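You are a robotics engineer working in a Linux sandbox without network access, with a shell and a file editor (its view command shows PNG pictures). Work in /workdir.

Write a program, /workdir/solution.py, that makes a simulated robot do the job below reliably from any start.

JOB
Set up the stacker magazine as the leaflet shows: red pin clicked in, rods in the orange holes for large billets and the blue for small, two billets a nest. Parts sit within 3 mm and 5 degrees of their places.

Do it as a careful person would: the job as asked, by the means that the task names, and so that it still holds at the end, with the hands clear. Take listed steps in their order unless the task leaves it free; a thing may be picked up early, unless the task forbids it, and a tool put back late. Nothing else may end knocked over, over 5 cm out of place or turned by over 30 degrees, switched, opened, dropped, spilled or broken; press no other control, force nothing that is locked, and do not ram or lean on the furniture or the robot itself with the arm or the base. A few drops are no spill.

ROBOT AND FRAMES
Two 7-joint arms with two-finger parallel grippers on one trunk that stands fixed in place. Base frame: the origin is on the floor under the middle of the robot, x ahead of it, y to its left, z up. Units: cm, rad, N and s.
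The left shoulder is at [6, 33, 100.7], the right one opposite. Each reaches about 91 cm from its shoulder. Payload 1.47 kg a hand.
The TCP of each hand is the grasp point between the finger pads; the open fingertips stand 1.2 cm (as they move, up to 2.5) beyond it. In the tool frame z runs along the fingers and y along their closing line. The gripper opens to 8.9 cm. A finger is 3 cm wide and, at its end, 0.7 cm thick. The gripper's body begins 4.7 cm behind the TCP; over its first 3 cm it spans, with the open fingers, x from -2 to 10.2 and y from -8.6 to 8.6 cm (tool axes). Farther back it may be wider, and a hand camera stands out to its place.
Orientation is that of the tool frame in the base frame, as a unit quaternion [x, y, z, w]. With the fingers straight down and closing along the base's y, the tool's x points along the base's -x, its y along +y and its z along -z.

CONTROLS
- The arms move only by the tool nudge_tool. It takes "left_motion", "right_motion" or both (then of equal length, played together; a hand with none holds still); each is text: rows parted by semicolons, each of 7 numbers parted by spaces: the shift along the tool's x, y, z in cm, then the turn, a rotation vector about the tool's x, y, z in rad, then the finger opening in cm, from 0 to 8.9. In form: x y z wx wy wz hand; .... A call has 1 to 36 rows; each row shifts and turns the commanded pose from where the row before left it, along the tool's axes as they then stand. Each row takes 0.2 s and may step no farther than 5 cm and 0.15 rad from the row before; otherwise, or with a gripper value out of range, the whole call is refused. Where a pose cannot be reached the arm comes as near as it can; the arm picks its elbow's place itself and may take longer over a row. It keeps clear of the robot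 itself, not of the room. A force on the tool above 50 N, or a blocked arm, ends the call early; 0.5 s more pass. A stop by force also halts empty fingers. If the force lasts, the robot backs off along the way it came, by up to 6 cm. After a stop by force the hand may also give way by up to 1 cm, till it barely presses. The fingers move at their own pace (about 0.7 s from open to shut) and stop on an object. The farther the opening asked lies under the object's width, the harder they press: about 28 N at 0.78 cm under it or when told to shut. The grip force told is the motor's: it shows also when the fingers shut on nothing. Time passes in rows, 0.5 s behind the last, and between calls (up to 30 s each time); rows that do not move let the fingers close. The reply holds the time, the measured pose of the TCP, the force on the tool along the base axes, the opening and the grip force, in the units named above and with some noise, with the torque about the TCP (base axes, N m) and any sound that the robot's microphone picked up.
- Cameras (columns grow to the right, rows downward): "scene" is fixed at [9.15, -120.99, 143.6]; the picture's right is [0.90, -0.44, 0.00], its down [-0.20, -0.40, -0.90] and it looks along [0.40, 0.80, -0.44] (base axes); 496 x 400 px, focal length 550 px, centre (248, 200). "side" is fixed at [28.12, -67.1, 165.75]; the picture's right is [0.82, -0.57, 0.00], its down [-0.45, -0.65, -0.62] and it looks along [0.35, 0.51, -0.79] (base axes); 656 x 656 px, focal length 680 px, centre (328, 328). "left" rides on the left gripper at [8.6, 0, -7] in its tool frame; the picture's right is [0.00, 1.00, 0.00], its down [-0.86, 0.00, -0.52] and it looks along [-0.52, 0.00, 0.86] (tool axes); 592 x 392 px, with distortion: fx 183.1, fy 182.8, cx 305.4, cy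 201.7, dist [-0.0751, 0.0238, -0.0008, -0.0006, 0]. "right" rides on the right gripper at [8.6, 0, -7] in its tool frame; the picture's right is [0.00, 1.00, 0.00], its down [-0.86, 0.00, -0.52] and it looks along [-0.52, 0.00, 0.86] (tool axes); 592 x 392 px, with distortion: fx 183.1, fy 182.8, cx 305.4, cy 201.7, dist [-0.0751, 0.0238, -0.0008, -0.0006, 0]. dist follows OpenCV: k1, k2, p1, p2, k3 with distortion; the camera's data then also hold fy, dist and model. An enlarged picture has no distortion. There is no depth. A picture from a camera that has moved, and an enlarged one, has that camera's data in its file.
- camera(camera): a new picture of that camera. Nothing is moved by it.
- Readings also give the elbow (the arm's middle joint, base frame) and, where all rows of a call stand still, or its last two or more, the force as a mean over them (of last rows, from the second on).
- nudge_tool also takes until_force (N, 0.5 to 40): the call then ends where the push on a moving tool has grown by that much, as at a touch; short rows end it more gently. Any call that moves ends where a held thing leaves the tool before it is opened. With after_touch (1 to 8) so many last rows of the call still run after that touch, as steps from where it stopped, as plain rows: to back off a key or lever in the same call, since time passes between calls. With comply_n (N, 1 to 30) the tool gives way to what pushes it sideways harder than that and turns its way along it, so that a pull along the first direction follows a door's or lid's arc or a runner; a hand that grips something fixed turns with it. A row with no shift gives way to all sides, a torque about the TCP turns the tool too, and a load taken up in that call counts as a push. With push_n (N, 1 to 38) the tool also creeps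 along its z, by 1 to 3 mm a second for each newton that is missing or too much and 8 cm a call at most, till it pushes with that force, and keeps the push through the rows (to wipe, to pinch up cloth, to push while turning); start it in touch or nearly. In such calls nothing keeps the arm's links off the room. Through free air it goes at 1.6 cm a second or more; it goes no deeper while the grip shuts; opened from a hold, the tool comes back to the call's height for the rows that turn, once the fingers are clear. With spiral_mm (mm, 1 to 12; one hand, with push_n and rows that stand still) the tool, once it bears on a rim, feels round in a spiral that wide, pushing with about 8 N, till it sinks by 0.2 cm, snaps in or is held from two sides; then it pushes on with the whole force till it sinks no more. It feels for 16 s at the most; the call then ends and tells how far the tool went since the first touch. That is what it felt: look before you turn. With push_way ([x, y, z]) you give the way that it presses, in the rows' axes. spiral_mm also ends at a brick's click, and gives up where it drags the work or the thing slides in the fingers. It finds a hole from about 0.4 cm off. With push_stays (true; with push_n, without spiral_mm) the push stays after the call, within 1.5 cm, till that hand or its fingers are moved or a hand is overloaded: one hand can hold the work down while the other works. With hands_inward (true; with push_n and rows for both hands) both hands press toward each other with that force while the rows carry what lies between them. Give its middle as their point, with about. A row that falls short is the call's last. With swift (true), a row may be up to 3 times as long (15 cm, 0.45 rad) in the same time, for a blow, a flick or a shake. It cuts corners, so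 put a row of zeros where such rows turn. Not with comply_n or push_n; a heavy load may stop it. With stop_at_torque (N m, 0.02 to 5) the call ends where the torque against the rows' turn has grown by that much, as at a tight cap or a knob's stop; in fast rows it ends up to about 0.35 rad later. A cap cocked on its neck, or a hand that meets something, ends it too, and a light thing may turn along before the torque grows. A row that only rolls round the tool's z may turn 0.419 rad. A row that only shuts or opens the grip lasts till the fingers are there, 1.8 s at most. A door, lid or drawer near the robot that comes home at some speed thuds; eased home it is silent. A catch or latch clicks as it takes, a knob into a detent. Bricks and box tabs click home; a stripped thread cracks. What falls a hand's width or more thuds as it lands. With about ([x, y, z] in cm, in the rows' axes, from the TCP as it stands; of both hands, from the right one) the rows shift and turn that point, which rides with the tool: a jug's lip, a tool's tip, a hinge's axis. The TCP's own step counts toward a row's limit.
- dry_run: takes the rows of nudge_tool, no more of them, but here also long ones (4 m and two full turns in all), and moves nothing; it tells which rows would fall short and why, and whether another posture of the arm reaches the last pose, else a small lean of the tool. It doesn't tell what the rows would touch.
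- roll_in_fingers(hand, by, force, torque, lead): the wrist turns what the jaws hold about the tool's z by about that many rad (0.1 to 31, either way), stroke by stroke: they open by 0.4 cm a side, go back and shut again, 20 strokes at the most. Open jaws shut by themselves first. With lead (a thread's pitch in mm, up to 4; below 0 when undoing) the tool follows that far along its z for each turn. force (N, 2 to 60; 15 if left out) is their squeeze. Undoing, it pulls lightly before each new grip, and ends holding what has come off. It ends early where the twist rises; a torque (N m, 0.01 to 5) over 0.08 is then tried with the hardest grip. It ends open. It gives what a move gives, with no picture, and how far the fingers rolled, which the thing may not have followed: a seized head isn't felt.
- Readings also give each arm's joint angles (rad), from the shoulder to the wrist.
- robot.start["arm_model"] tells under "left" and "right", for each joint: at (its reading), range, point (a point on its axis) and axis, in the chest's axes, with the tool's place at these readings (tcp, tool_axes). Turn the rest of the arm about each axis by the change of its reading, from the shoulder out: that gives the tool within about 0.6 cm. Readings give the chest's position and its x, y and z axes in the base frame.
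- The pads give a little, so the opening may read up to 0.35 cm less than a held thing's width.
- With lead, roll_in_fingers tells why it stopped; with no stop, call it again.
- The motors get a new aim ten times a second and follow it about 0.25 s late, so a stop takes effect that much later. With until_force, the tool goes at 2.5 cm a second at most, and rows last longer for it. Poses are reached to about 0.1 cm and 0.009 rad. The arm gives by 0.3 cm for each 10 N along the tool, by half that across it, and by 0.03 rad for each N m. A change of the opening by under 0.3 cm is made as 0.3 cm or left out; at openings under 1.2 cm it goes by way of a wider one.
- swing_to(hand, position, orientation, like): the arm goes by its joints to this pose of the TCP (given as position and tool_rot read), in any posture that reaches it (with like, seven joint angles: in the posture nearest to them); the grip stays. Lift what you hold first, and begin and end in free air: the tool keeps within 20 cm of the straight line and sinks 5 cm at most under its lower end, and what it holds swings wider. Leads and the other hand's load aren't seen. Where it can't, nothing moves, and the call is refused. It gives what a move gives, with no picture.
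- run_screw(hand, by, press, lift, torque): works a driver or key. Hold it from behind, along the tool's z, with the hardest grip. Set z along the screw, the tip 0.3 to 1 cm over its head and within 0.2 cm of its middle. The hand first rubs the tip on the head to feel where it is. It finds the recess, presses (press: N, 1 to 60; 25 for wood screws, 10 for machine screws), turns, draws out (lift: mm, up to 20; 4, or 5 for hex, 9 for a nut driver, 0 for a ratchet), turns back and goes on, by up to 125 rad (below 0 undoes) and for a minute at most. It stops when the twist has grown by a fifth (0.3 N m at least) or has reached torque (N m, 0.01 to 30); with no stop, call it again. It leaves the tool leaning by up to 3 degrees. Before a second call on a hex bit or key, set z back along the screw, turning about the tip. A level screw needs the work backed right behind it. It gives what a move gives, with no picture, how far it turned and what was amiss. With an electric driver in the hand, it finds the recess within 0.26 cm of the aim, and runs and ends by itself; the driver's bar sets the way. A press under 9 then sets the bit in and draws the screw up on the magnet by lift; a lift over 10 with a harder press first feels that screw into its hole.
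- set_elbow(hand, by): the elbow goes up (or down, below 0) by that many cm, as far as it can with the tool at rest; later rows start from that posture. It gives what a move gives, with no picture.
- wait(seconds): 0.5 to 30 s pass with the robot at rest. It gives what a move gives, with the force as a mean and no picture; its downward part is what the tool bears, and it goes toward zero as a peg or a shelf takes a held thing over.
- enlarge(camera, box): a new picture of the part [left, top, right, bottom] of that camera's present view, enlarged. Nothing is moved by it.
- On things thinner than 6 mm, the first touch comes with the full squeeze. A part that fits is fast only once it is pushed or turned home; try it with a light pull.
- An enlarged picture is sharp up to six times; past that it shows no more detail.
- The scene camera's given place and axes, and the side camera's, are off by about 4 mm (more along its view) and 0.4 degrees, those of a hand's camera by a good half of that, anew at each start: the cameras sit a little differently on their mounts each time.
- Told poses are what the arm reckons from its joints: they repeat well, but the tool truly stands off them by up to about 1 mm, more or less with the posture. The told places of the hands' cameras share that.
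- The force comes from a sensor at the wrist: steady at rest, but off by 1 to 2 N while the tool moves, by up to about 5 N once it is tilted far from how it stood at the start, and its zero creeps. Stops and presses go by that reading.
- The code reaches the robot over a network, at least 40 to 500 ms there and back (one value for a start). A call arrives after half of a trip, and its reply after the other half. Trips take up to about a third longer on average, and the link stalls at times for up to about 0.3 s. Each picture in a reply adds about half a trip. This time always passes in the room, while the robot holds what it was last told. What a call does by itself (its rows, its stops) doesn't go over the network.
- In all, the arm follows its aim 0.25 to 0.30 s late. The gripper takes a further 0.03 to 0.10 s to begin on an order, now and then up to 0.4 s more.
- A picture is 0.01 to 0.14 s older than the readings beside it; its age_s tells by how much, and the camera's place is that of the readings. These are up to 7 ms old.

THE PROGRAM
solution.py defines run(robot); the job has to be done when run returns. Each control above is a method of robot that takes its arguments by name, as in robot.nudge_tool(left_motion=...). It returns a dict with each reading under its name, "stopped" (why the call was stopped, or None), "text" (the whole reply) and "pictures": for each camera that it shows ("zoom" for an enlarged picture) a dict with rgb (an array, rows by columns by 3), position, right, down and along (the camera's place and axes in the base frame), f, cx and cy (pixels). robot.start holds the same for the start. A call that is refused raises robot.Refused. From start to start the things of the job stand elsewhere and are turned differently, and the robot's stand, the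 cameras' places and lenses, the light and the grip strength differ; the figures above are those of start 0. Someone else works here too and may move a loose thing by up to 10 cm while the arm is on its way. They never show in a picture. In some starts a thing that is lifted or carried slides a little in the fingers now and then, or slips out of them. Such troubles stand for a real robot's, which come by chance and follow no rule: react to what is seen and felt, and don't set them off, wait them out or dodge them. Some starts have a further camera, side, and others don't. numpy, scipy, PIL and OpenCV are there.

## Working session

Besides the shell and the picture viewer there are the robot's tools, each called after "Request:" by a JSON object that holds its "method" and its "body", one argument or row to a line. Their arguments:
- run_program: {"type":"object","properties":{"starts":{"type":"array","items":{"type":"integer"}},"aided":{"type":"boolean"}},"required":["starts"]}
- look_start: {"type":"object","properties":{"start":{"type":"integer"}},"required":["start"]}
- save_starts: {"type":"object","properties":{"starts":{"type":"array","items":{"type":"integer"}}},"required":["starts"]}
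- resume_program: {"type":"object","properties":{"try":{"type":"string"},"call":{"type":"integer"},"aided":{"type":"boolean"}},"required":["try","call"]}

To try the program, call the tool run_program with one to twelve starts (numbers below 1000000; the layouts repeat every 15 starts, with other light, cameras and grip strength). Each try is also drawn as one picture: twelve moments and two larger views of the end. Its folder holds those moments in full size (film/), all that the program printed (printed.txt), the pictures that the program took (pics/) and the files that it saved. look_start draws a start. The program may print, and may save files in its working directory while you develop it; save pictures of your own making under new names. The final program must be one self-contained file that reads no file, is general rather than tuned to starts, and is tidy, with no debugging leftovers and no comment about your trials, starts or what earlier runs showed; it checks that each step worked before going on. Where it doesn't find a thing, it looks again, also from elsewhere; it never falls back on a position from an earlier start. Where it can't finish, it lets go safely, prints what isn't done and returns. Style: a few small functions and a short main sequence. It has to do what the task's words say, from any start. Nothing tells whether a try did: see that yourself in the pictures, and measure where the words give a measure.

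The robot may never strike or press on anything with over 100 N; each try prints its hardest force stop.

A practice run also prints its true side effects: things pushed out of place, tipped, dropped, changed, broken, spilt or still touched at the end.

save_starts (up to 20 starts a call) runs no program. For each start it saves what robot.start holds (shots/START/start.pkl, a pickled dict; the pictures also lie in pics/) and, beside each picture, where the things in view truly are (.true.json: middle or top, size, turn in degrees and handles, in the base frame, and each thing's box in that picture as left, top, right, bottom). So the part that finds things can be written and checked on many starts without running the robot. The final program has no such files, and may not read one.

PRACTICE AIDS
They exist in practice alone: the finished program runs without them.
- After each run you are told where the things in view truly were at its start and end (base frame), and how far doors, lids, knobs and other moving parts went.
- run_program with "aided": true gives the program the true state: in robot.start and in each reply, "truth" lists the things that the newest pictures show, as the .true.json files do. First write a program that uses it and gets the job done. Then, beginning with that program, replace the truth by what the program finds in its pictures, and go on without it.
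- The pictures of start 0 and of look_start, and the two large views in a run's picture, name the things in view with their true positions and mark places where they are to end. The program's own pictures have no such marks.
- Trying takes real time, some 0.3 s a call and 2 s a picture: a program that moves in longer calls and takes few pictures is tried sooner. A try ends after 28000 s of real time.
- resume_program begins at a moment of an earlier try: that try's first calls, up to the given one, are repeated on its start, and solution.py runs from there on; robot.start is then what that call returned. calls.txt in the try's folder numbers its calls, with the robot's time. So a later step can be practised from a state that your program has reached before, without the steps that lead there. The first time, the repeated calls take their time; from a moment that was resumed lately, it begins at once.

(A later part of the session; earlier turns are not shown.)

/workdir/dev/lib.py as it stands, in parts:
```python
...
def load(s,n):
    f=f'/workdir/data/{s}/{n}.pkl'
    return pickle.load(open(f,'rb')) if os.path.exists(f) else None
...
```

```bash
cd /workdir; sed -n 150,400p runs/014_start38/log.txt | cut -c1-210 | grep -v shot | sed 's/ [a-z]* joints allow a turn about.*\]//' | head -170
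```

```text
      #121 t206 l [ 61.97  -4.55 106.78] y0 t30 w8.88/8.9 F [ 0. -0. -0.]  E15 q5 0.3 q6 0.9 q7 0.4
      #123 t209 l [ 66.02  21.51 106.7 ] y-0 t30 w8.88/8.9 F [ 0. -0. -0.]  E25 q5 0.3 q6 0.7 q7 0.0
stock pin 1 -0.29 [ 66.2 -12.7] 0.73 [53.8  9.8] -0.07 [ 66.2 -12.6] 0.77 [53.9 10. ] 0.41 [91.9 38.5]
stock rod 12 0.77 [63.   9.2] 0.84 [63.  13.8] 0.84 [63.  18.4] 0.82 [67.6  9.2] 0.88 [67.6 13.8] 0.87 [67.6 18.4] 0.79 [72.2  9.2] 0.84 [72.2 13.8] 0.81 [72.2 18.4] 0.72 [76.8  9.2] 0.85 [76.8 13.8] 0.85 [76.8
stock large billet 4 0.93 [ 74.9 -53.2] 0.93 [ 61.3 -49.3] 0.92 [ 91.  -45.1] 0.92 [ 55.  -25.9]
stock small billet 2 0.93 [ 65.9 -61.4] 0.92 [ 70.9 -44.6]
      #125 t216 l [ 50.01  19.49 105.62] y0 t11 w8.88/8.9 F [ 0. -0.  0.]  E23 q5 0.4 q6 1.2 q7 0.0
      #126 t220 r [52.73 -1.71 94.01] y0 t14 w8.88/8.9 F [0. 0. 0.]  E-30 q5 -0.4 q6 0.9 q7 0.9
      #127 t221 r [53.25  6.82 92.28] y-0 t15 w8.88/8.9 F [-0.  1.  0.]  E-26 q5 -0.6 q6 1.0 q7 1.1 right hand out of reach, approached as far as the arm can: row 4 (row 4: the arm would meet the other arm; sho
TROUBLE the right hand was stopped on its way
      #128 t222 r [53.27  6.77 92.3 ] y0 t15 w8.88/8.9 F [ 0.  0. -0.]  E-26 q5 -0.6 q6 1.0 q7 1.1
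      #130 t223 r [53.39  6.46 95.31] y-0 t15 w8.88/8.9 F [ 1. -4. -6.]  E-27 q5 -0.6 q6 1.0 q7 1.1
      #131 t226 r [ 61.81 -32.18 107.26] y-0 t30 w8.88/8.9 F [ 0. -0. -0.]  E-32 q5 0.0 q6 0.7 q7 -0.0
      #133 t229 r [ 66.07 -58.56 106.72] y-0 t30 w8.88/8.9 F [ 1. -0.  0.]  E-40 q5 0.2 q6 0.8 q7 -0.6
      #135 t231 r [ 49.94 -56.52 105.74] y-0 t10 w8.88/8.9 F [-0.  0.  0.]  E-34 q5 0.1 q6 1.2 q7 -0.6
      #136 t233 l [ 61.98  -4.56 106.58] y0 t30 w8.88/8.9 F [ 0. -0. -1.]  E14 q5 0.4 q6 1.0 q7 0.4
      #138 t236 l [ 66.    21.6  106.71] y0 t30 w8.88/8.9 F [ 0. -0. -0.]  E23 q5 0.3 q6 0.7 q7 -0.0
stock pin 1 0.43 [53.9  9.8] -0.28 [ 66.2 -13.1] 0.72 [53.7  9.8] -0.07 [ 66.2 -12.6] 0.76 [53.8 10. ] 0.41 [91.9 38.5]
stock rod 12 0.82 [63.   9.2] 0.80 [63.  13.8] 0.83 [63.  18.4] 0.83 [67.6  9.2] 0.86 [67.6 13.8] 0.85 [67.6 18.4] 0.76 [72.2  9.2] 0.85 [72.2 13.8] 0.82 [72.2 18.4] 0.70 [76.8  9.2] 0.82 [76.8 13.8] 0.84 [76.8
stock large billet 4 0.93 [ 74.9 -53.2] 0.93 [ 55.1 -26.2] 0.92 [ 61.3 -49.3] 0.92 [ 91.  -45.1]
stock small billet 2 0.94 [ 65.9 -61.4] 0.91 [ 70.9 -44.6]
      #140 t243 l [ 49.96  19.48 105.6 ] y-0 t11 w8.88/8.9 F [ 0.  0. -0.]  E21 q5 0.4 q6 1.2 q7 -0.0
      #141 t244 l [ 49.99  19.45 105.63] y-0 t10 w8.88/8.9 F [ 0.  0. -0.] {'tuck': -12} E26 q5 0.2 q6 1.1 q7 0.1 left hand out of reach, approached as far as the arm can: row 1
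      #142 t248 r [52.83 -1.72 94.19] y-0 t14 w8.88/8.9 F [-0.  0.  0.]  E-30 q5 -0.5 q6 0.9 q7 0.9
      #143 t250 r [53.29  6.77 92.36] y-0 t15 w8.88/8.9 F [0. 0. 0.]  E-27 q5 -0.7 q6 1.0 q7 1.1 right hand out of reach, approached as far as the arm can: row 4 (row 4: the arm would meet the other arm; short 
TROUBLE the right hand was stopped on its way
      #144 t251 r [53.28  6.75 92.36] y-0 t15 w8.88/8.9 F [ 0. -0.  0.]  E-27 q5 -0.7 q6 1.0 q7 1.1
      #146 t252 r [53.45  6.46 95.37] y0 t15 w8.88/8.9 F [ 1. -4. -6.]  E-27 q5 -0.6 q6 1.0 q7 1.1
      #147 t255 r [ 61.87 -32.16 107.27] y0 t30 w8.88/8.9 F [ 0. -0.  0.]  E-32 q5 0.1 q6 0.7 q7 -0.0
      #149 t258 r [ 65.85 -58.52 106.66] y-0 t30 w8.88/8.9 F [-0.  0.  0.]  E-40 q5 0.2 q6 0.8 q7 -0.6
      #151 t260 r [ 50.03 -56.41 105.79] y-0 t10 w8.88/8.9 F [-0.  0.  0.]  E-34 q5 0.1 q6 1.2 q7 -0.6
      #152 t262 l [ 60.99  -2.13 106.55] y0 t28 w8.88/8.9 F [ 1.  0. -0.]  E31 q5 -0.9 q6 1.2 q7 1.1
      #153 t263 l [ 60.95  -2.19 106.58] y0 t28 w8.88/8.9 F [ 0. -0. -0.] {'tuck': 9} E30 q5 -0.8 q6 1.1 q7 1.1 left hand out of reach, approached as far as the arm can: row 1
      #154 t264 l [ 62.    -4.45 106.73] y0 t30 w8.88/8.9 F [ 1. -0. -0.]  E30 q5 -1.0 q6 1.2 q7 1.1
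      #155 t265 l [ 61.97  -4.47 106.65] y0 t30 w8.88/8.9 F [ 1. -0. -0.] {'tuck': 10} E30 q5 -1.0 q6 1.2 q7 1.1 left hand out of reach, approached as far as the arm can: row 1
      #157 t267 l [ 64.43  10.98 106.67] y-0 t30 w8.88/8.9 F [ 0. -0. -0.]  E38 q5 -0.9 q6 1.0 q7 0.9
      #158 t268 l [ 64.44  11.   106.69] y-0 t30 w8.88/8.9 F [ 0. -0. -0.] {'tuck': 10} E34 q5 -0.6 q6 0.9 q7 0.8 left hand out of reach, approached as far as the arm can: row 1
      #159 t270 l [ 65.98  21.49 106.73] y-0 t30 w8.88/8.9 F [ 1. -0. -0.]  E35 q5 -0.4 q6 0.7 q7 0.5
      #160 t271 l [ 65.98  21.51 106.71] y-0 t30 w8.88/8.9 F [ 1. -0. -0.] {'tuck': 4} E35 q5 -0.4 q6 0.7 q7 0.5 left hand out of reach, approached as far as the arm can: row 1
stock pin 1 -0.27 [ 66.2 -13.1] 0.73 [53.7  9.8] -0.07 [ 66.2 -12.6] 0.77 [53.9 10. ] -0.32 [ 66.2 -12.4] 0.41 [92.  38.5]
stock rod 12 0.82 [63.   9.2] 0.82 [63.  13.8] 0.85 [63.  18.4] 0.83 [67.6  9.2] 0.87 [67.6 13.8] 0.85 [67.6 18.4] 0.77 [72.2  9.2] 0.84 [72.2 13.8] 0.82 [72.2 18.4] 0.71 [76.8  9.2] 0.84 [76.8 13.8] 0.76 [76.8
stock large billet 4 0.93 [ 91.  -45.1] 0.93 [ 74.9 -53.2] 0.92 [ 61.3 -49.4] 0.92 [ 55.1 -26.2]
stock small billet 2 0.94 [ 65.9 -61.4] 0.93 [ 70.9 -44.6]
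GIVEN UP
      #162 t278 l [ 69.13  19.52 100.92] y-6 t30 w4.68/4.7 F [ 1. -0. -0.]  E38 q5 -0.6 q6 0.7 q7 0.5 the left forearm leant on something, up to 29
TROUBLE the left hand was stopped on its way
      #163 t279 l [ 69.12  19.52 100.93] y-6 t30 w5.67/5.7 F [ 0. -0. -0.]  E38 q5 -0.6 q6 0.7 q7 0.5
      #165 t281 l [ 65.69   7.95 103.67] y-3 t30 w8.88/8.9 F [ 0. -0. -0.]  E34 q5 -0.7 q6 0.8 q7 0.8
      #166 t282 l [ 65.7    7.97 103.71] y-3 t30 w8.88/8.9 F [ 0. -0. -0.] {'tuck': 8} E32 q5 -0.6 q6 0.8 q7 0.8 left hand out of reach, approached as far as the arm can: row 1
      #167 t283 l [ 62.28  -3.38 106.48] y-0 t30 w8.88/8.9 F [ 0. -0. -0.]  E30 q5 -1.0 q6 1.2 q7 1.1
      #168 t284 l [ 62.3   -3.38 106.41] y-0 t30 w8.84/8.9 F [ 1. -0. -0.] {'tuck': 10} E30 q5 -0.9 q6 1.1 q7 1.1 left hand out of reach, approached as far as the arm can: row 1
      #169 t285 l [ 62.06  -4.5  106.75] y0 t30 w8.88/8.9 F [ 0. -0. -1.]  E30 q5 -1.0 q6 1.2 q7 1.1
      #170 t286 l [ 62.01  -4.52 106.73] y0 t30 w8.88/8.9 F [ 0. -0. -1.] {'tuck': 10} E30 q5 -1.0 q6 1.2 q7 1.1 left hand out of reach, approached as far as the arm can: row 1
      #172 t288 l [ 64.37  10.98 106.67] y0 t30 w8.88/8.9 F [ 0. -0. -0.]  E38 q5 -0.9 q6 1.0 q7 0.9
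      #173 t289 l [ 64.42  10.93 106.75] y0 t30 w8.88/8.9 F [ 0. -0.  0.] {'tuck': 11} E35 q5 -0.7 q6 0.9 q7 0.8 left hand out of reach, approached as far as the arm can: row 1
      #174 t291 l [ 66.04  21.54 106.65] y0 t30 w8.84/8.9 F [ 1. -0. -0.]  E36 q5 -0.4 q6 0.7 q7 0.5
      #175 t292 l [ 66.04  21.5  106.67] y0 t30 w8.88/8.9 F [ 1. -0. -0.] {'tuck': 5} E36 q5 -0.4 q6 0.7 q7 0.5 left hand out of reach, approached as far as the arm can: row 1
      #177 t293 l [ 53.89  19.95 105.96] y-0 t15 w8.88/8.9 F [ 0.  0. -0.]  E25 q5 0.3 q6 1.0 q7 0.1
      #178 t295 l [ 50.    19.51 105.74] y0 t10 w8.88/8.9 F [ 0. -0. -0.]  E24 q5 0.3 q6 1.2 q7 0.1
      #179 t298 r [ 62.01 -32.61 106.64] y-0 t30 w8.88/8.9 F [-0. -0. -0.]  E-32 q5 0.1 q6 0.6 q7 -0.0
      #181 t301 r [ 66.08 -58.43 106.65] y0 t30 w8.88/8.9 F [-0. -0.  0.]  E-40 q5 0.2 q6 0.8 q7 -0.6
stock pin 1 0.73 [53.8  9.8] -0.07 [ 66.2 -12.5] 0.76 [53.9 10. ] 0.40 [91.9 38.5] -0.29 [ 66.2 -12.7]
stock rod 12 0.82 [63.   9.2] 0.83 [63.  13.8] 0.84 [63.  18.4] 0.82 [67.6  9.2] 0.87 [67.6 13.8] 0.86 [67.6 18.4] 0.78 [72.2  9.2] 0.86 [72.2 13.8] 0.84 [72.2 18.4] 0.75 [76.8  9.2] 0.82 [76.8 13.8] 0.80 [76.8
stock large billet 4 0.93 [ 74.9 -53.2] 0.93 [ 61.3 -49.4] 0.92 [ 91.  -45.1] 0.92 [ 55.1 -26.2]
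stock small billet 2 0.93 [ 65.8 -61.4] 0.93 [ 70.9 -44.6]
      #183 t308 r [ 49.9  -56.47 105.75] y-0 t10 w8.88/8.9 F [ 0.  0. -0.]  E-34 q5 0.1 q6 1.2 q7 -0.6
      #184 t310 l [64.08 19.18 98.16] y-8 t20 w4.68/4.7 F [ 0. -0. -0.]  E38 q5 -0.5 q6 0.8 q7 0.5 the left forearm leant on something, up to 25 N 
TROUBLE the left hand was stopped on its way
      #185 t310 l [64.03 19.1  97.98] y-8 t20 w5.67/5.7 F [ 0.  0. -0.]  E38 q5 -0.5 q6 0.8 q7 0.5 the left forearm leant on something, up to 22 N
      #187 t312 l [ 63.17   7.81 102.2 ] y-4 t25 w8.88/8.9 F [ 0. -0. -0.]  E34 q5 -0.7 q6 0.9 q7 0.8 the left forearm leant on something, up to 1
      #188 t313 l [ 63.18   7.82 102.2 ] y-4 t25 w8.88/8.9 F [ 0. -0.  0.] {'tuck': 8} E33 q5 -0.6 q6 0.9 q7 0.7 left hand out of reach, approached as far as the arm can: row 1
      #189 t315 l [ 62.14  -3.56 106.42] y-0 t29 w8.88/8.9 F [ 1.  0. -0.]  E30 q5 -1.0 q6 1.2 q7 1.1
      #190 t316 l [ 62.14  -3.56 106.4 ] y-0 t29 w8.88/8.9 F [ 1. -0. -0.] {'tuck': 10} E30 q5 -1.0 q6 1.2 q7 1.1 left hand out of reach, approached as far as the arm can: row 1
      #192 t318 l [ 64.31  10.92 106.53] y-0 t30 w8.88/8.9 F [ 0. -0. -0.]  E37 q5 -0.8 q6 0.9 q7 0.9
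      #193 t319 l [ 64.33  10.89 106.49] y-0 t30 w8.88/8.9 F [ 0. -0. -0.] {'tuck': 9} E33 q5 -0.5 q6 0.8 q7 0.7 left hand out of reach, approached as far as the arm can: row 1
      #194 t321 l [ 66.05  21.55 106.72] y0 t30 w8.88/8.9 F [ 0. -0. -0.]  E35 q5 -0.4 q6 0.7 q7 0.5
      #195 t322 l [ 66.05  21.51 106.72] y0 t30 w8.88/8.9 F [ 0. -0. -0.] {'tuck': 4} E35 q5 -0.4 q6 0.7 q7 0.5 left hand out of reach, approached as far as the arm can: row 1
      #197 t323 l [ 53.87  19.94 106.  ] y-0 t15 w8.88/8.9 F [ 1.  0. -0.]  E27 q5 0.2 q6 1.0 q7 0.1
      #198 t324 l [ 50.02  19.55 105.78] y0 t10 w8.88/8.9 F [0. 0. 0.]  E26 q5 0.2 q6 1.2 q7 0.1
      #199 t328 r [ 62.01 -32.5  106.69] y0 t30 w8.88/8.9 F [ 0. -0. -0.]  E-31 q5 0.1 q6 0.7 q7 -0.1
      #201 t331 r [ 66.01 -58.43 106.66] y0 t30 w8.88/8.9 F [ 0. -0. -0.]  E-40 q5 0.2 q6 0.8 q7 -0.5
stock pin 1 0.72 [53.7  9.8] -0.09 [ 66.2 -12.6] 0.77 [53.9 10. ] 0.40 [91.9 38.5] -0.29 [ 66.2 -12.7]
stock rod 12 0.82 [63.   9.2] 0.84 [63.  13.8] 0.85 [63.  18.4] 0.84 [67.6  9.2] 0.89 [67.6 13.8] 0.88 [67.6 18.4] 0.77 [72.2  9.2] 0.84 [72.2 13.8] 0.86 [72.2 18.4] 0.76 [76.8  9.2] 0.83 [76.8 13.8] 0.82 [76.8
stock large billet 4 0.93 [ 61.3 -49.3] 0.93 [ 74.9 -53.2] 0.93 [ 91.  -45.1] 0.92 [ 55.1 -26.2]
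stock small billet 2 0.93 [ 65.9 -61.4] 0.92 [ 70.9 -44.6]
      #203 t337 r [ 50.   -56.43 105.81] y0 t10 w8.88/8.9 F [-0. -0.  0.]  E-34 q5 0.1 q6 1.2 q7 -0.6
      #204 t339 l [67.03 18.89 96.39] y-10 t23 w4.68/4.7 F [ 0. -0.  0.]  E38 q5 -0.5 q6 0.7 q7 0.4 the left forearm leant on something, up to 38 N
TROUBLE the left hand was stopped on its way
      #205 t340 l [67.06 18.89 96.39] y-10 t23 w5.67/5.7 F [ 1. -0.  0.]  E38 q5 -0.6 q6 0.7 q7 0.4 the left forearm leant on something, up to 9 N
      #207 t342 l [ 64.69   8.   101.1 ] y-5 t26 w8.88/8.9 F [ 0.  0. -0.]  E34 q5 -0.7 q6 0.8 q7 0.7 the left forearm leant on something, up to 7
      #208 t343 l [ 64.71   8.02 101.15] y-5 t26 w8.88/8.9 F [ 0. -0. -0.] {'tuck': 7} E33 q5 -0.6 q6 0.8 q7 0.7 left hand out of reach, approached as far as the arm can: row 1
      #209 t345 l [ 62.31  -3.06 105.98] y-1 t30 w8.88/8.9 F [ 0. -0. -0.]  E30 q5 -1.0 q6 1.2 q7 1.1
      #210 t346 l [ 62.34  -2.94 106.04] y-1 t30 w8.88/8.9 F [ 1. -0. -0.] {'tuck': 10} E30 q5 -0.9 q6 1.1 q7 1.1 left hand out of reach, approached as far as the arm can: row 1
      #211 t347 l [ 61.99  -4.53 106.6 ] y0 t30 w8.88/8.9 F [ 0. -0. -0.]  E30 q5 -1.0 q6 1.2 q7 1.1
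      #212 t348 l [ 61.98  -4.52 106.61] y0 t30 w8.88/8.9 F [ 0. -0. -0.] {'tuck': 10} E30 q5 -1.0 q6 1.2 q7 1.1 left hand out of reach, approached as far as the arm can: row 1
      #214 t350 l [ 64.3   10.95 106.66] y0 t30 w8.88/8.9 F [ 0. -0. -0.]  E38 q5 -0.9 q6 1.0 q7 0.9
      #215 t351 l [ 64.32  10.94 106.62] y0 t30 w8.88/8.9 F [ 1. -0. -0.] {'tuck': 11} E35 q5 -0.7 q6 0.9 q7 0.8 left hand out of reach, approached as far as the arm can: row 1
      #216 t352 l [ 66.02  21.5  106.72] y-0 t30 w8.88/8.9 F [ 0.  0. -0.]  E36 q5 -0.5 q6 0.8 q7 0.5
      #217 t353 l [ 66.01  21.47 106.74] y-0 t30 w8.88/8.9 F [ 0. -0. -0.] {'tuck': 5} E36 q5 -0.5 q6 0.8 q7 0.5 left hand out of reach, approached as far as the arm can: row 1
      #219 t355 l [ 53.88  19.93 105.98] y0 t15 w8.88/8.9 F [ 1. -0. -0.]  E25 q5 0.3 q6 1.1 q7 0.1
      #220 t356 l [ 50.03  19.51 105.74] y-0 t10 w8.88/8.9 F [ 0.  0. -0.]  E24 q5 0.3 q6 1.2 q7 0.0
      #221 t358 r [ 61.98 -32.42 106.72] y0 t30 w8.88/8.9 F [-0.  0.  0.]  E-31 q5 0.1 q6 0.7 q7 -0.1
      #223 t361 r [ 65.95 -58.59 106.7 ] y0 t30 w8.88/8.9 F [ 0.  0. -0.]  E-41 q5 0.1 q6 0.8 q7 -0.5
stock pin 1 0.73 [53.8  9.8] -0.07 [ 66.2 -12.6] 0.77 [53.9  9.9] 0.40 [91.9 38.5] -0.29 [ 66.2 -12.7]
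stock rod 12 0.81 [63.   9.2] 0.84 [63.  13.8] 0.86 [63.  18.4] 0.83 [67.6  9.2] 0.88 [67.6 13.8] 0.89 [67.6 18.4] 0.78 [72.2  9.2] 0.84 [72.2 13.8] 0.81 [72.2 18.4] 0.74 [76.8  9.2] 0.84 [76.8 13.8] 0.86 [76.8
stock large billet 4 0.94 [ 61.3 -49.4] 0.94 [ 74.9 -53.2] 0.92 [ 55.1 -26.2] 0.92 [ 91.  -45.1]
stock small billet 2 0.93 [ 65.8 -61.3] 0.92 [ 70.9 -44.6]
      #225 t368 r [ 50.01 -56.46 105.64] y0 t10 w8.88/8.9 F [ 0. -0.  0.]  E-34 q5 0.1 q6 1.2 q7 -0.6
      #226 t369 l [63.82 18.91 98.16] y-8 t20 w4.72/4.7 F [ 0. -0. -0.]  E38 q5 -0.5 q6 0.8 q7 0.5 the left forearm leant on something, up to 20 N 
TROUBLE the left hand was stopped on its way
      #227 t370 l [63.73 18.86 98.11] y-8 t20 w5.71/5.7 F [ 0.  0. -0.]  E38 q5 -0.5 q6 0.8 q7 0.5 the left forearm leant on something, up to 15 N
      #229 t372 l [ 63.     7.57 102.37] y-4 t25 w8.88/8.9 F [ 0. -0. -0.]  E34 q5 -0.7 q6 0.9 q7 0.8 the left forearm leant on something, up to 1
      #230 t373 l [ 63.     7.55 102.34] y-4 t25 w8.88/8.9 F [0. 0. 0.] {'tuck': 8} E33 q5 -0.6 q6 0.9 q7 0.7 left hand out of reach, approached as far as the arm can: row 1
      #231 t375 l [ 62.05  -3.91 106.5 ] y0 t30 w8.88/8.9 F [ 1. -0. -0.]  E30 q5 -1.0 q6 1.2 q7 1.1
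      #232 t376 l [ 62.04  -3.9  106.49] y0 t30 w8.88/8.9 F [ 0. -0. -0.] {'tuck': 10} E30 q5 -1.0 q6 1.2 q7 1.1 left hand out of reach, approached as far as the arm can: row 1
      #234 t378 l [ 64.33  10.62 106.58] y0 t30 w8.88/8.9 F [ 0. -0. -0.]  E38 q5 -0.9 q6 1.0 q7 0.9
      #235 t379 l [ 64.36  10.59 106.55] y0 t30 w8.88/8.9 F [ 1.  0. -0.] {'tuck': 11} E34 q5 -0.7 q6 0.9 q7 0.8 left hand out of reach, approached as far as the arm can: row 1
      #236 t381 l [ 65.99  21.51 106.68] y-0 t30 w8.88/8.9 F [ 1. -0. -0.]  E36 q5 -0.4 q6 0.7 q7 0.5
      #237 t382 l [ 65.99  21.48 106.68] y-0 t30 w8.88/8.9 F [ 0. -0. -0.] {'tuck': 5} E36 q5 -0.4 q6 0.7 q7 0.5 left hand out of reach, approached as far as the arm can: row 1
      #239 t383 l [ 53.73  19.86 105.9 ] y-0 t15 w8.88/8.9 F [ 0. -0. -1.]  E25 q5 0.2 q6 1.0 q7 0.1
      #240 t384 l [ 50.08  19.6  105.74] y-0 t10 w8.88/8.9 F [ 0. -0. -0.]  E24 q5 0.3 q6 1.2 q7 0.0
      #241 t387 r [ 62.08 -32.44 106.74] y0 t30 w8.88/8.9 F [-0. -0.  0.]  E-31 q5 0.1 q6 0.7 q7 -0.1
      #243 t389 r [ 65.92 -58.55 106.67] y-0 t30 w8.88/8.9 F [-0.  0.  0.]  E-41 q5 0.1 q6 0.8 q7 -0.5
stock pin 1 0.71 [53.7  9.8] -0.08 [ 66.2 -12.6] 0.76 [53.9  9.9] 0.43 [92.  38.5] -0.28 [ 66.2 -12.7]
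stock rod 12 0.82 [63.   9.2] 0.83 [63.  13.8] 0.85 [63.  18.4] 0.86 [67.6  9.2] 0.87 [67.6 13.8] 0.82 [67.6 18.4] 0.79 [72.2  9.2] 0.84 [72.2 13.8] 0.83 [72.2 18.4] 0.73 [76.8  9.2] 0.83 [76.8 13.8] 0.80 [76.8
stock large billet 4 0.93 [ 74.9 -53.2] 0.92 [ 55.  -25.7] 0.92 [ 91.  -45.1] 0.92 [ 61.1 -49.4]
stock small billet 2 0.94 [ 65.9 -61.4] 0.92 [ 70.7 -44.6]
      #245 t396 r [ 50.   -56.56 105.7 ] y0 t10 w8.88/8.9 F [-0.  0. -0.]  E-34 q5 0.1 q6 1.2 q7 -0.6
      #246 t398 l [64.66 19.07 97.76] y-8 t21 w4.72/4.7 F [0. 0. 0.]  E38 q5 -0.5 q6 0.8 q7 0.5 the left forearm leant on something, up to 16 N sto
TROUBLE the left hand was stopped on its way
      #247 t399 l [64.6  18.95 97.65] y-8 t21 w5.71/5.7 F [ 0. -0.  0.]  E38 q5 -0.5 q6 0.8 q7 0.5 the left forearm leant on something, up to 15 N
      #249 t400 l [ 63.4    7.75 102.09] y-4 t25 w8.88/8.9 F [ 0. -0.  0.]  E34 q5 -0.7 q6 0.9 q7 0.8 the left forearm leant on something, up to 1
      #250 t402 l [ 63.38   7.74 102.1 ] y-4 t25 w8.88/8.9 F [ 0.  0. -0.] {'tuck': 8} E33 q5 -0.5 q6 0.8 q7 0.7 left hand out of reach, approached as far as the arm can: row 1
      #251 t403 l [ 62.09  -3.65 106.26] y-0 t30 w8.88/8.9 F [ 0.  0. -0.]  E30 q5 -1.0 q6 1.2 q7 1.1
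      #252 t404 l [ 62.1   -3.62 106.27] y-0 t30 w8.88/8.9 F [ 0. -0. -0.] {'tuck': 10} E30 q5 -1.0 q6 1.2 q7 1.1 left hand out of reach, approached as far as the arm can: row 1
      #254 t406 l [ 64.32  10.69 106.51] y-0 t30 w8.88/8.9 F [ 0. -0. -0.]  E38 q5 -0.8 q6 1.0 q7 0.9
      #255 t407 l [ 64.33  10.67 106.52] y-0 t30 w8.88/8.9 F [ 1. -0.  0.] {'tuck': 10} E34 q5 -0.6 q6 0.9 q7 0.8 left hand out of reach, approached as far as the arm can: row 1
      #256 t409 l [ 65.99  21.53 106.63] y0 t30 w8.88/8.9 F [ 0. -0. -0.]  E35 q5 -0.4 q6 0.7 q7 0.5
      #257 t410 l [ 66.    21.51 106.64] y0 t30 w8.88/8.9 F [ 0. -0. -0.] {'tuck': 3} E35 q5 -0.4 q6 0.7 q7 0.5 left hand out of reach, approached as far as the arm can: row 1
      #259 t412 l [ 53.8   19.93 105.93] y0 t15 w8.88/8.9 F [ 0. -0. -0.]  E27 q5 0.2 q6 1.0 q7 0.1
      #260 t413 l [ 50.    19.6  105.76] y0 t10 w8.88/8.9 F [ 0. -0. -0.]  E25 q5 0.3 q6 1.2 q7 0.1
      #261 t416 r [ 62.01 -32.51 106.69] y0 t30 w8.88/8.9 F [ 0. -0. -0.]  E-31 q5 0.1 q6 0.6 q7 -0.1
      #263 t419 r [ 66.   -58.45 106.7 ] y0 t30 w8.88/8.9 F [ 0. -0. -0.]  E-41 q5 0.1 q6 0.8 q7 -0.5
stock pin 1 0.72 [53.7  9.9] -0.09 [ 66.2 -12.6] 0.76 [53.9 10. ] 0.40 [91.9 38.5] -0.29 [ 66.2 -12.7]
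stock rod 12 0.84 [63.   9.2] 0.84 [63.  13.8] 0.83 [63.  18.4] 0.83 [67.6  9.2] 0.88 [67.6 13.8] 0.84 [67.6 18.4] 0.83 [72.2  9.2] 0.85 [72.2 13.8] 0.80 [72.2 18.4] 0.74 [76.8  9.2] 0.84 [76.8 13.8] 0.85 [76.8
stock large billet 4 0.93 [ 61.1 -49.4] 0.93 [ 74.9 -53.2] 0.92 [ 55.1 -26.2] 0.92 [ 91.  -45.1]
stock small billet 2 0.93 [ 65.8 -61.3] 0.92 [ 70.7 -44.6]
      #265 t425 r [ 50.   -56.44 105.72] y-0 t10 w8.88/8.9 F [-0. -0. -0.]  E-34 q5 0.1 q6 1.2 q7 -0.6
      #266 t428 l [65.95 18.06 96.45] y-10 t22 w4.68/4.7 F [ 0. -0.  0.]  E37 q5 -0.6 q6 0.7 q7 0.4 the left forearm leant on something, up to 29 N
TROUBLE the left hand was stopped on its way
      #267 t429 l [65.94 18.04 96.47] y-10 t22 w5.67/5.7 F [ 0. -0.  0.]  E37 q5 -0.6 q6 0.7 q7 0.4
      #269 t431 l [ 64.06   7.05 101.43] y-5 t26 w8.88/8.9 F [ 1. -0.  0.]  E34 q5 -0.7 q6 0.9 q7 0.8
      #270 t432 l [ 64.08   7.08 101.48] y-5 t26 w8.88/8.9 F [ 0. -0. -0.] {'tuck': 8} E32 q5 -0.6 q6 0.8 q7 0.7 left hand out of reach, approached as far as the arm can: row 1
      #271 t434 l [ 62.02  -4.05 106.37] y-0 t30 w8.88/8.9 F [ 0. -0. -0.]  E30 q5 -1.0 q6 1.2 q7 1.1
      #272 t435 l [ 62.04  -4.   106.36] y-0 t30 w8.88/8.9 F [ 0.  0. -0.] {'tuck': 10} E30 q5 -1.0 q6 1.2 q7 1.1 left hand out of reach, approached as far as the arm can: row 1
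      #274 t436 l [ 64.39  11.05 106.63] y-0 t30 w8.88/8.9 F [ 0. -0. -0.]  E37 q5 -0.8 q6 1.0 q7 0.9
      #275 t438 l [ 64.37  11.   106.6 ] y-0 t30 w8.88/8.9 F [ 0. -0. -0.] {'tuck': 9} E33 q5 -0.5 q6 0.8 q7 0.7 left hand out of reach, approached as far as the arm can: row 1
      #276 t439 l [ 65.95  21.49 106.73] y0 t30 w8.88/8.9 F [ 0. -0. -0.]  E34 q5 -0.3 q6 0.7 q7 0.4
      #277 t440 l [ 65.95  21.47 106.74] y0 t30 w8.88/8.9 F [ 0. -0. -0.] {'tuck': 3} E34 q5 -0.3 q6 0.7 q7 0.4 left hand out of reach, approached as far as the arm can: row 1
      #279 t442 l [ 53.8   19.94 105.91] y0 t15 w8.88/8.9 F [ 0.  0. -0.]  E28 q5 0.1 q6 1.0 q7 0.2
      #280 t443 l [ 50.02  19.54 105.66] y-0 t10 w8.88/8.9 F [ 0.  0. -0.]  E27 q5 0.2 q6 1.2 q7 0.1
      #281 t446 r [ 61.96 -32.54 106.69] y0 t30 w8.88/8.9 F [ 0. -0.  0.]  E-31 q5 0.1 q6 0.6 q7 -0.1
      #283 t449 r [ 65.97 -58.6  106.77] y0 t30 w8.88/8.9 F [-0. -0.  0.]  E-41 q5 0.1 q6 0.8 q7 -0.5
stock pin 1 0.73 [53.7  9.8] -0.08 [ 66.2 -12.6] 0.75 [53.9  9.9] 0.42 [92.  38.5] -0.29 [ 66.2 -12.7]
stock rod 12 0.83 [63.   9.2] 0.83 [63.  13.8] 0.87 [63.  18.4] 0.83 [67.6  9.2] 0.88 [67.6 13.8] 0.87 [67.6 18.4] 0.81 [72.2  9.2] 0.84 [72.2 13.8] 0.80 [72.2 18.4] 0.74 [76.8  9.2] 0.85 [76.8 13.8] 0.84 [76.8
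stock large billet 4 0.93 [ 91.  -45.1] 0.93 [ 74.9 -53.2] 0.92 [ 61.3 -49.4] 0.92 [ 55.1 -26.2]
stock small billet 2 0.93 [ 65.8 -61.3] 0.92 [ 70.7 -44.6]
GIVEN UP
      #285 t456 r [ 50.12 -56.35 105.7 ] y0 t10 w8.88/8.9 F [-0. -0. -0.]  E-34 q5 0.1 q6 1.2 q7 -0.6
      #286 t459 l [67.19 17.92 95.97] y-10 t23 w4.77/4.7 F [ 0.  0. -0.]  E37 q5 -0.5 q6 0.7 q7 0.4 the left forearm leant on something, up to 24 N
```

```bash
cd /workdir; python -c "
import pickle,numpy as np
s=pickle.load(open('shots/0/start.pkl','rb'))
for side in ('left','right'):
    m=s['arm_model'][side]
    print(side, {k:v for k,v in m.items() if k!='joints'})
    for j in m['joints']: print('  ',j)
print(list(s))
"; grep -v '#' runs/014_start31/log.txt | cut -c1-170 | awk 'NR>12' | head -70; grep -c . runs/014_start31/log.txt; grep -i -n "snap\|leant\|TROUBLE\|NOT SEEN" runs/014_start31/log.txt | cut -c1-250 | head
```

```text
left {'at': [0.64315, -0.40841, -0.27053, 2.12319, -0.10559, 1.4118, -2.73144], 'range': [[-3.05433, 3.05433], [-2.02458, 2.05949], [-3.05433, 3.05433], [-0.05236, 3.15905], [-3.05433, 3.05433], [-1.65806, 3.10669], [-3.05433, 3.05433]], 'point': [[6.0, 33.0, 0.0], [6.0, 33.0, 0.0], [-3.31, 39.98, 26.89], [1.24, 38.32, 28.9], [33.69, 25.09, 31.18], [33.69, 25.09, 31.18], [40.68, 22.03, 21.5]], 'axis': [[0.0, 0.0, -1.0], [0.5997, 0.8002, 0.0], [0.3178, -0.2382, -0.9177], [0.3816, 0.9182, -0.1062], [-0.9056, 0.3944, 0.1557], [0.399, 0.9169, -0.002], [-0.0017, 0.0029, 1.0]], 'slides': [False, False, False, False, False, False, False], 'tcp': [40.7, 21.99, 6.52], 'tool_axes': [[-1.0, 0.0003, -0.0017], [0.0003, 1.0, -0.0029], [0.0017, -0.0029, -1.0]]}
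label 230.19
   pin [75.83 33.5  75.26] 0.92 [75.33 33.4  75.26] -135.0
MOVE left pin [75.33 33.4  75.26] y45 t20 w 1.0 -> [58.73 -2.49 75.26] y-180 t20 rise 0.0 cost 9.22 STAGE real 93
   put: short by [-0.02 -0.02  0.02]
   pin [58.73 -2.49 75.26] 0.88 [58.63 -2.29 75.26] 0.0
MOVE right pin [58.63 -2.29 75.26] y0 t-15 w 2.4 -> [66.17 -2.87 80.06] y29 t75 rise 0.0 cost 5.84  real 134
   pin [66.15 -2.93 90.43] 0.77 [66.3  -2.88 90.43] 0.0
   aim: held off (tool) [0.04 0.03 0.15] drift [-0.05  0.12  0.  ] 4
   put: short by [ 0.05 -0.05  0.26]
   eased: short by [ 0.07 -0.04 -0.25]
   circle [76.86 28.45 83.46] off [-0.09 -0.03] r 0.606 of 0.60 score 0.93 share 1.00 True
MOVE left rod [76.78 28.41 83.46] y-8 t30 w 1.2 -> [75.28  2.75 84.26] y-23 t30 rise 0.0 cost -6.68  real 184
   circle [75.2   2.7  94.97] off [-0.    0.01] r 0.560 of 0.60 score 0.49 share 0.83 True
   aim: held off (tool) [-0.   -0.01 -0.  ] drift [-0.11  0.12  0.  ] 10
   put: short by [ 0.03  0.   -0.01]
   circle [75.28  2.75 84.26] off [-0.11  0.1 ] r 0.600 of 0.60 score 0.58 share 0.98 True
   circle [76.86 23.85 83.46] off [-0.08 -0.03] r 0.606 of 0.60 score 0.93 share 1.00 True
MOVE left rod [76.79 23.82 83.46] y-8 t30 w 1.2 -> [72.02  6.09 84.26] y-23 t30 rise 0.0 cost -6.39  real 211
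TROUBLE a rod was lost in lifting
stock rod 11 0.82 [63.1 19.2] 0.86 [63.1 23.8] 0.86 [63.1 28.4] 0.85 [67.7 19.2] 0.87 [67.7 23.8] 0.87 [67.7 28.4] 0.78 [72.3 19.2] 0.87 [72.3 23.8] 0.88 [72.3 28.4] 0.78
stock large billet 4 0.95 [ 68.7 -41.8] 0.94 [ 55.2 -19.2] 0.94 [ 83.1 -46. ] 0.94 [ 74.7 -33.3]
stock small billet 2 0.94 [ 71.9 -52.2] 0.93 [ 59.6 -28.5]
   circle [76.86 23.85 83.46] off [-0.12 -0.11] r 0.604 of 0.60 score 0.94 share 1.00 True
MOVE left rod [76.75 23.74 83.46] y-8 t30 w 1.2 -> [72.02  6.09 84.26] y-23 t30 rise 0.0 cost -6.35  real 245
   circle [71.84  6.13 94.96] off [-0.08 -0.01] r 0.535 of 0.60 score 0.48 share 0.82 True
   aim: held off (tool) [-0.06  0.04 -0.03] drift [-0.15  0.12  0.  ] 11
   put: short by [ 0.07 -0.04 -0.  ]
   circle [72.02  6.09 84.26] off [-0.18  0.06] r 0.602 of 0.60 score 0.77 share 0.93 True
   circle [72.26 28.45 83.46] off [-0.08 -0.03] r 0.608 of 0.60 score 0.93 share 1.00 True
MOVE left rod [72.18 28.42 83.46] y-8 t30 w 1.2 -> [71.95 -0.51 84.26] y-31 t30 rise 0.0 cost -6.33  real 270
   circle [71.8  -0.63 94.96] off [-0.01 -0.02] r 0.574 of 0.60 score 0.57 share 0.80 True
   aim: held off (tool) [0.01 0.02 0.  ] drift [-0.06  0.03  0.  ] 10
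   put: short by [-0.01  0.03 -0.01]
   circle [71.95 -0.51 84.26] off [-0.11  0.05] r 0.604 of 0.60 score 0.64 share 1.00 True
   circle [76.86 19.25 83.46] off [-0.1  -0.01] r 0.595 of 0.60 score 0.92 share 1.00 True
MOVE left rod [76.77 19.24 83.46] y-8 t30 w 1.2 -> [68.68  2.82 84.26] y-23 t30 rise 0.0 cost -6.12  real 294
   circle [68.61  2.84 94.87] off [-0.01 -0.  ] r 0.553 of 0.60 score 0.56 share 0.75 True
   aim: held off (tool) [-0.  0. -0.] drift [-0.12  0.06  0.  ] 11
   put: short by [0.03 0.02 0.01]
   circle [68.68  2.82 84.26] off [-0.14  0.03] r 0.603 of 0.60 score 0.76 share 0.90 True
   circle [72.26 23.85 83.46] off [-0.09 -0.03] r 0.604 of 0.60 score 0.93 share 1.00 True
MOVE left rod [72.18 23.82 83.46] y-8 t30 w 1.2 -> [73.65 -6.9  84.26] y-31 t30 rise 0.0 cost -5.96  real 318
   circle [73.53 -6.91 94.8 ] off [-0.15 -0.03] r 0.523 of 0.60 score 0.54 share 0.80 True
   aim: held off (tool) [-0.1   0.1  -0.06] drift [0.   0.03 0.  ] 14
   put: short by [ 0.02  0.05 -0.01]
   circle [73.65 -6.9  84.26] off [-0.02  0.06] r 0.608 of 0.60 score 0.65 share 0.92 True
   circle [63.06 28.45 83.46] off [-0.08 -0.06] r 0.614 of 0.60 score 0.91 share 0.93 True
MOVE left rod [62.99 28.39 83.46] y-8 t40 w 1.2 -> [ 73.61 -10.44  84.26] y-1 t40 rise 0.0 cost -4.46  real 343
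   circle [ 73.6  -10.44  95.03] off [-0.11 -0.03] r 0.487 of 0.60 score 0.50 share 0.70 True
   aim: held off (tool) [-0.08  0.03 -0.07] drift [0.06 0.09 0.  ] 11
   put: short by [ 0.02  0.   -0.06]
   circle [ 73.61 -10.44  84.26] off [ 0.03 -0.  ] r 0.635 of 0.60 score 0.76 share 0.82 True
   circle [67.66 28.45 83.46] off [-0.09 -0.02] r 0.603 of 0.60 score 0.94 share 1.00 True
MOVE left rod [67.58 28.42 83.46] y-8 t30 w 1.2 -> [70.11 -6.87 84.26] y-1 t30 rise 0.0 cost -5.76  real 371
   circle [70.17 -6.9  94.92] off [-0.13 -0.03] r 0.515 of 0.60 score 0.58 share 0.88 True
   aim: held off (tool) [-0.11  0.03 -0.07] drift [0.   0.04 0.  ] 16
   put: short by [0.   0.02 0.01]
   circle [70.11 -6.87 84.26] off [-0.03  0.04] r 0.603 of 0.60 score 0.73 share 0.98 True
   circle [72.26 19.25 83.46] off [-0.09 -0.03] r 0.595 of 0.60 score 0.93 share 1.00 True
MOVE left rod [72.17 19.22 83.46] y-8 t30 w 1.2 -> [ 70.08 -10.4   84.26] y7 t30 rise 0.0 cost -4.66  real 399
   circle [ 70.15 -10.42  94.84] off [-0.13 -0.03] r 0.527 of 0.60 score 0.62 share 0.87 True
   aim: held off (tool) [-0.12  0.02 -0.07] drift [0.06 0.06 0.  ] 17
   put: short by [ 0.04 -0.02 -0.01]
   circle [ 70.08 -10.4   84.26] off [-0.01 -0.02] r 0.604 of 0.60 score 0.76 share 0.92 True
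   circle [63.06 23.85 83.46] off [-0.09  0.05] r 0.621 of 0.60 score 0.93 share 0.98 True
MOVE left rod [62.98 23.89 83.46] y-8 t50 w 1.2 -> [ 75.05 -20.12  84.26] y-31 t50 rise 0.0 cost -3.31  real 424
   circle [ 74.99 -20.13  95.23] off [ 0.02 -0.07] r 0.491 of 0.60 score 0.51 share 0.58 True
   aim: held off (tool) [0.03 0.05 0.04] drift 0 1
   put: short by [ 0.08  0.05 -0.04]
   circle [ 75.05 -20.12  84.26] off [0.02 0.08] r 0.645 of 0.60 score 0.69 share 0.72 True
523
101:      #80 t168 r [64.3  -3.83 80.33] y29 t76 w2.48/1.5 F [ 2. -0. 11.]  E-26 q5 -0.1 q6 -1.2 q7 -0.2 right joints allow a turn about the tool's z of: [4.887, -4.887] heard: snap
139:TROUBLE a rod was lost in liftingTraceback (most recent call last):
  File "<string>", line 7, in <module>
    for j in m['joints']: print('  ',j)
             ~^^^^^^^^^^
KeyError: 'joints'
```

View /workdir/runs/014_start38/film.png

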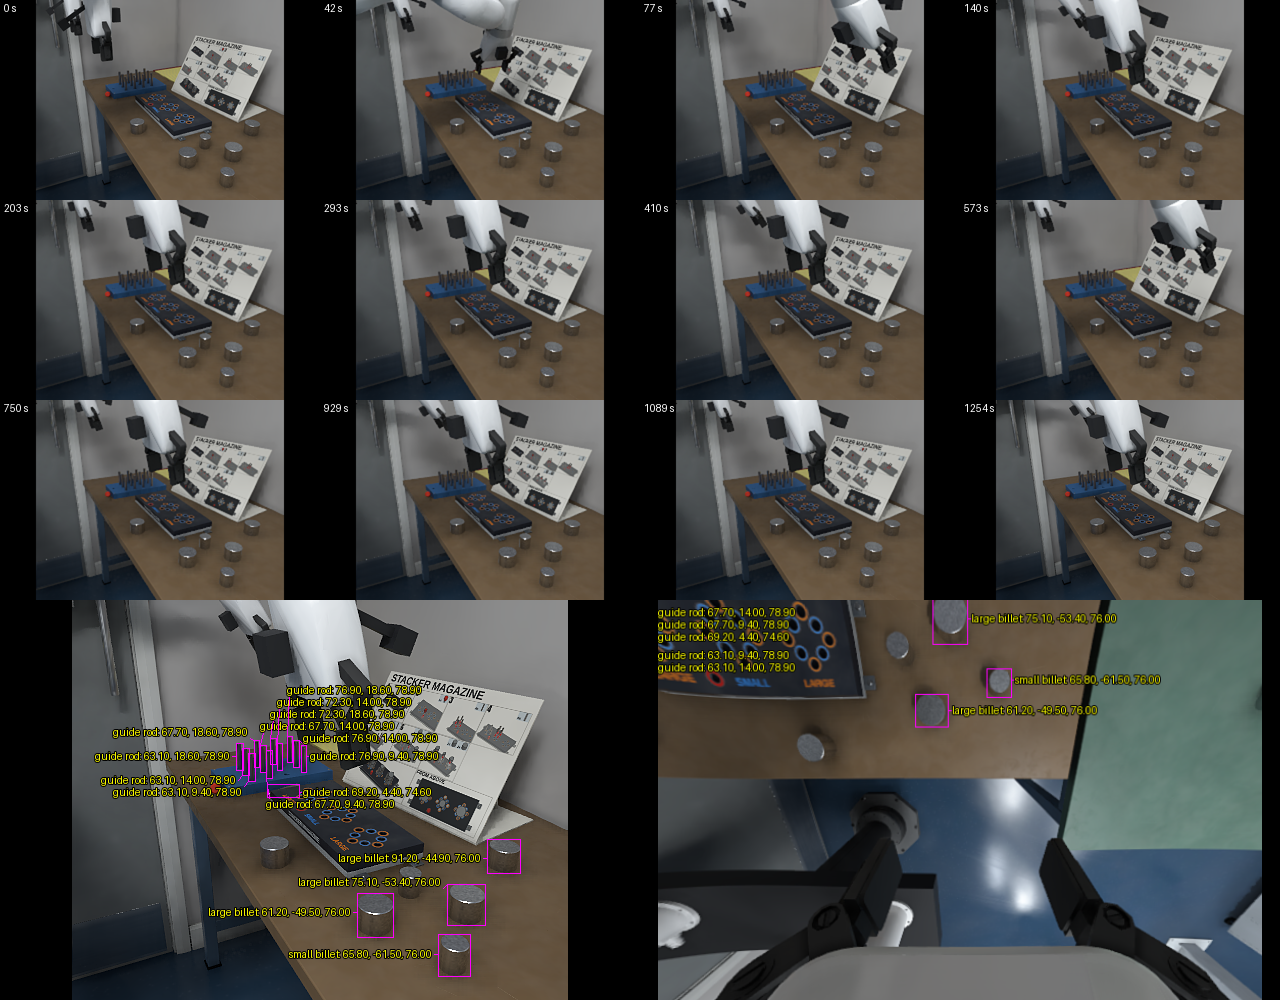

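```bash
cd /workdir; cat > dev/lg.sh <<'E'
#!/bin/bash
# lg.sh run from to [width]
sed -n "$2,$3p" runs/$1/log.txt | sed -E 's/ (left|right) joints allow a turn about the tool.s z of: \[[^]]*\]//; s/^ +#/#/; s/  +/ /g; s/\[ /[/g; s/(left|right) hand out of reach, approached as far as the arm can/OOR/' | cut -c1-${4:-200}
E
chmod +x dev/lg.sh; dev/lg.sh 014_start31 128 143 330; grep -v '#' runs/014_start31/log.txt | tail -38 | cut -c1-150; grep -c HELD runs/014_start31/log.txt; grep -n "lost\|slid\|left the" runs/014_start38/log.txt | head
```

```text
#101 shot left
 circle [75.28 2.75 84.26] off [-0.11 0.1 ] r 0.600 of 0.60 score 0.58 share 0.98 True
#102 t208 l [76.42 23.88 91.15] y-8 t30 w4.72/4.7 F [0. 0. 1.] E28 q5 0.2 q6 0.4 q7 -0.2
#103 shot left
 circle [76.86 23.85 83.46] off [-0.08 -0.03] r 0.606 of 0.60 score 0.93 share 1.00 True
MOVE left rod [76.79 23.82 83.46] y-8 t30 w 1.2 -> [72.02 6.09 84.26] y-23 t30 rise 0.0 cost -6.39 real 211
#104 t210 l [76.22 23.97 87.81] y-8 t30 w2.72/2.7 F [0. 0. 1.] E28 q5 0.2 q6 0.3 q7 -0.2
#105 t213 l [76.23 23.85 83.26] y-8 t30 w2.72/2.7 F [0. 0. 1.] {'until_force': 6} E28 q5 0.3 q6 0.3 q7 -0.2
#106 t214 l [76.24 23.86 83.3 ] y-8 t30 w1.20/0.3 F [0. 1. 1.] E28 q5 0.3 q6 0.3 q7 -0.2 HELD [-5.6 0.4 1.85] tilt 0 HELD [-1.64 -0.12 4.14] tilt 1
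#107 shot left
#108 t216 l [76.25 23.83 94.65] y-8 t30 w0.19/0.3 F [1. 0. 0.] E28 q5 0.2 q6 0.5 q7 -0.1 stopped in row 5 (left hand): the held thing left the tool
TROUBLE a rod was lost in lifting
#109 t218 l [76.27 23.85 94.6 ] y-8 t30 w1.20/1.2 F [0. 0. 1.] E28 q5 0.2 q6 0.5 q7 -0.1
#110 shot left
#111 t220 l [76.25 23.84 95.8 ] y-8 t30 w8.88/8.9 F [0. 0. 1.] E28 q5 0.2 q6 0.5 q7 -0.1
#112 t222 l [62.03 5.31 106.75] y0 t30 w8.88/8.9 F [1. 0. 1.] E27 q5 -0.3 q6 0.8 q7 0.7
   put: short by [ 0.07 -0.02 -0.04]
   circle [ 68.45 -20.06  84.26] off [ 0.08 -0.1 ] r 0.656 of 0.60 score 0.70 share 0.68 True
   circle [ 68.71 -41.8   78.06] off [ 0.28 -0.23] r 2.524 of 2.60 score 0.86 share 1.00 True
MOVE right large billet [ 69.   -42.03  78.06] y-8 t30 w 5.2 -> [71.98  2.79 81.26] y44 t30 rise 4.2 cost 16.89  real 554
   circle [72.13  2.84 90.42] off [ 0.08 -0.03] r 2.501 of 2.60 score 0.47 share 0.87 True
   aim: held off (tool) [0.03 0.08 0.02] drift 0 1
   put: short by [ 0.1  -0.05  0.01]
   circle [71.98  2.79 81.26] off [-0.14  0.06] r 2.556 of 2.60 score 0.55 share 0.88 True
   circle [ 71.86 -52.15  78.06] off [ 0.17 -0.07] r 1.737 of 1.80 score 0.90 share 0.98 True
MOVE right small billet [ 72.04 -52.23  78.06] y-16 t30 w 3.6 -> [71.86 -8.65 81.26] y-1 t30 rise 5.0 cost 18.98  real 585
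   circle [71.71 -8.62 90.46] off [ 0.02 -0.01] r 1.732 of 1.80 score 0.65 share 0.82 True
   aim: held off (tool) [0.02 0.01 0.01] drift [0.09 0.09 0.  ] 7
   put: short by [ 0.02 -0.06 -0.06]
   circle [71.86 -8.65 81.26] off [-0.06  0.04] r 1.754 of 1.80 score 0.63 share 0.90 True
   circle [ 55.21 -19.15  78.06] off [-0.01 -0.03] r 2.524 of 2.60 score 0.88 share 0.95 True
MOVE right large billet [ 55.2  -19.18  78.06] y14 t30 w 5.2 -> [ 71.75 -20.09  81.26] y44 t30 rise 4.2 cost 17.0  real 618
   circle [ 71.77 -20.1   90.53] off [ 0.03 -0.05] r 2.512 of 2.60 score 0.56 share 0.88 True
   aim: held off (tool) [-0.01  0.06 -0.01] drift [ 0.2  -0.06  0.  ] 4
   put: short by [-0.02 -0.07  0.02]
   circle [ 71.75 -20.09  81.26] off [ 0.39 -0.12] r 2.544 of 2.60 score 0.52 share 0.82 True
   circle [ 83.11 -46.    78.06] off [0.26 0.1 ] r 2.532 of 2.60 score 0.91 share 1.00 True
MOVE right large billet [ 83.38 -45.9   78.06] y-8 t30 w 5.2 -> [71.98  2.79 85.26] y44 t30 rise 0.2 cost 4.91  real 649
   circle [72.05  2.77 90.77] off [ 0.1  -0.02] r 2.498 of 2.60 score 0.49 share 0.93 True
   aim: held off (tool) [0.04 0.08 0.03] drift 0 0
   put: short by [ 0.03 -0.05  0.01]
   circle [71.98  2.79 85.26] off [-0.1  -0.02] r 2.535 of 2.60 score 0.61 share 1.00 True
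   circle [ 59.56 -28.45  78.06] off [ 0.11 -0.05] r 1.737 of 1.80 score 0.90 share 0.95 True
MOVE right small billet [ 59.67 -28.5   78.06] y7 t30 w 3.6 -> [71.86 -8.65 85.26] y-1 t30 rise 1.0 cost 6.99  real 685
   circle [71.82 -8.59 90.3 ] off [ 0.07 -0.05] r 1.755 of 1.80 score 0.59 share 0.83 True
   aim: held off (tool) [0.06 0.05 0.04] drift 0 1
   put: short by [ 0.03 -0.03 -0.03]
   circle [71.86 -8.65 85.26] off [-0.02  0.2 ] r 1.752 of 1.80 score 0.69 share 1.00 True
   circle [ 74.71 -33.25  78.06] off [ 0.32 -0.09] r 2.526 of 2.60 score 0.90 share 1.00 True
MOVE right large billet [ 75.03 -33.34  78.06] y7 t30 w 5.2 -> [ 71.75 -20.09  85.26] y44 t30 rise 0.2 cost 5.0  real 715
   circle [ 71.82 -20.1   90.53] off [0.02 0.01] r 2.510 of 2.60 score 0.54 share 0.90 True
   aim: held off (tool) [0.01 0.01 0.01] drift 0 2
   put: short by [-0.02 -0.02  0.01]
   circle [ 71.75 -20.09  85.26] off [ 0.07 -0.17] r 2.523 of 2.60 score 0.60 share 0.98 True
87
1002:      #801 t1202 r [71.83  9.21 94.94] y22 t30 w0.23/0.3 F [ 0. -0. -0.]  E-24 q5 -0.8 q6 0.8 q7 0.6 right joints allow a turn about the tool's z of: [2.967, -3.665] hardest press of base, trunk or arm so far: 161 N stopped in row 5 (right hand): the held thing left the tool
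1003:TROUBLE a rod was lost in lifting
```

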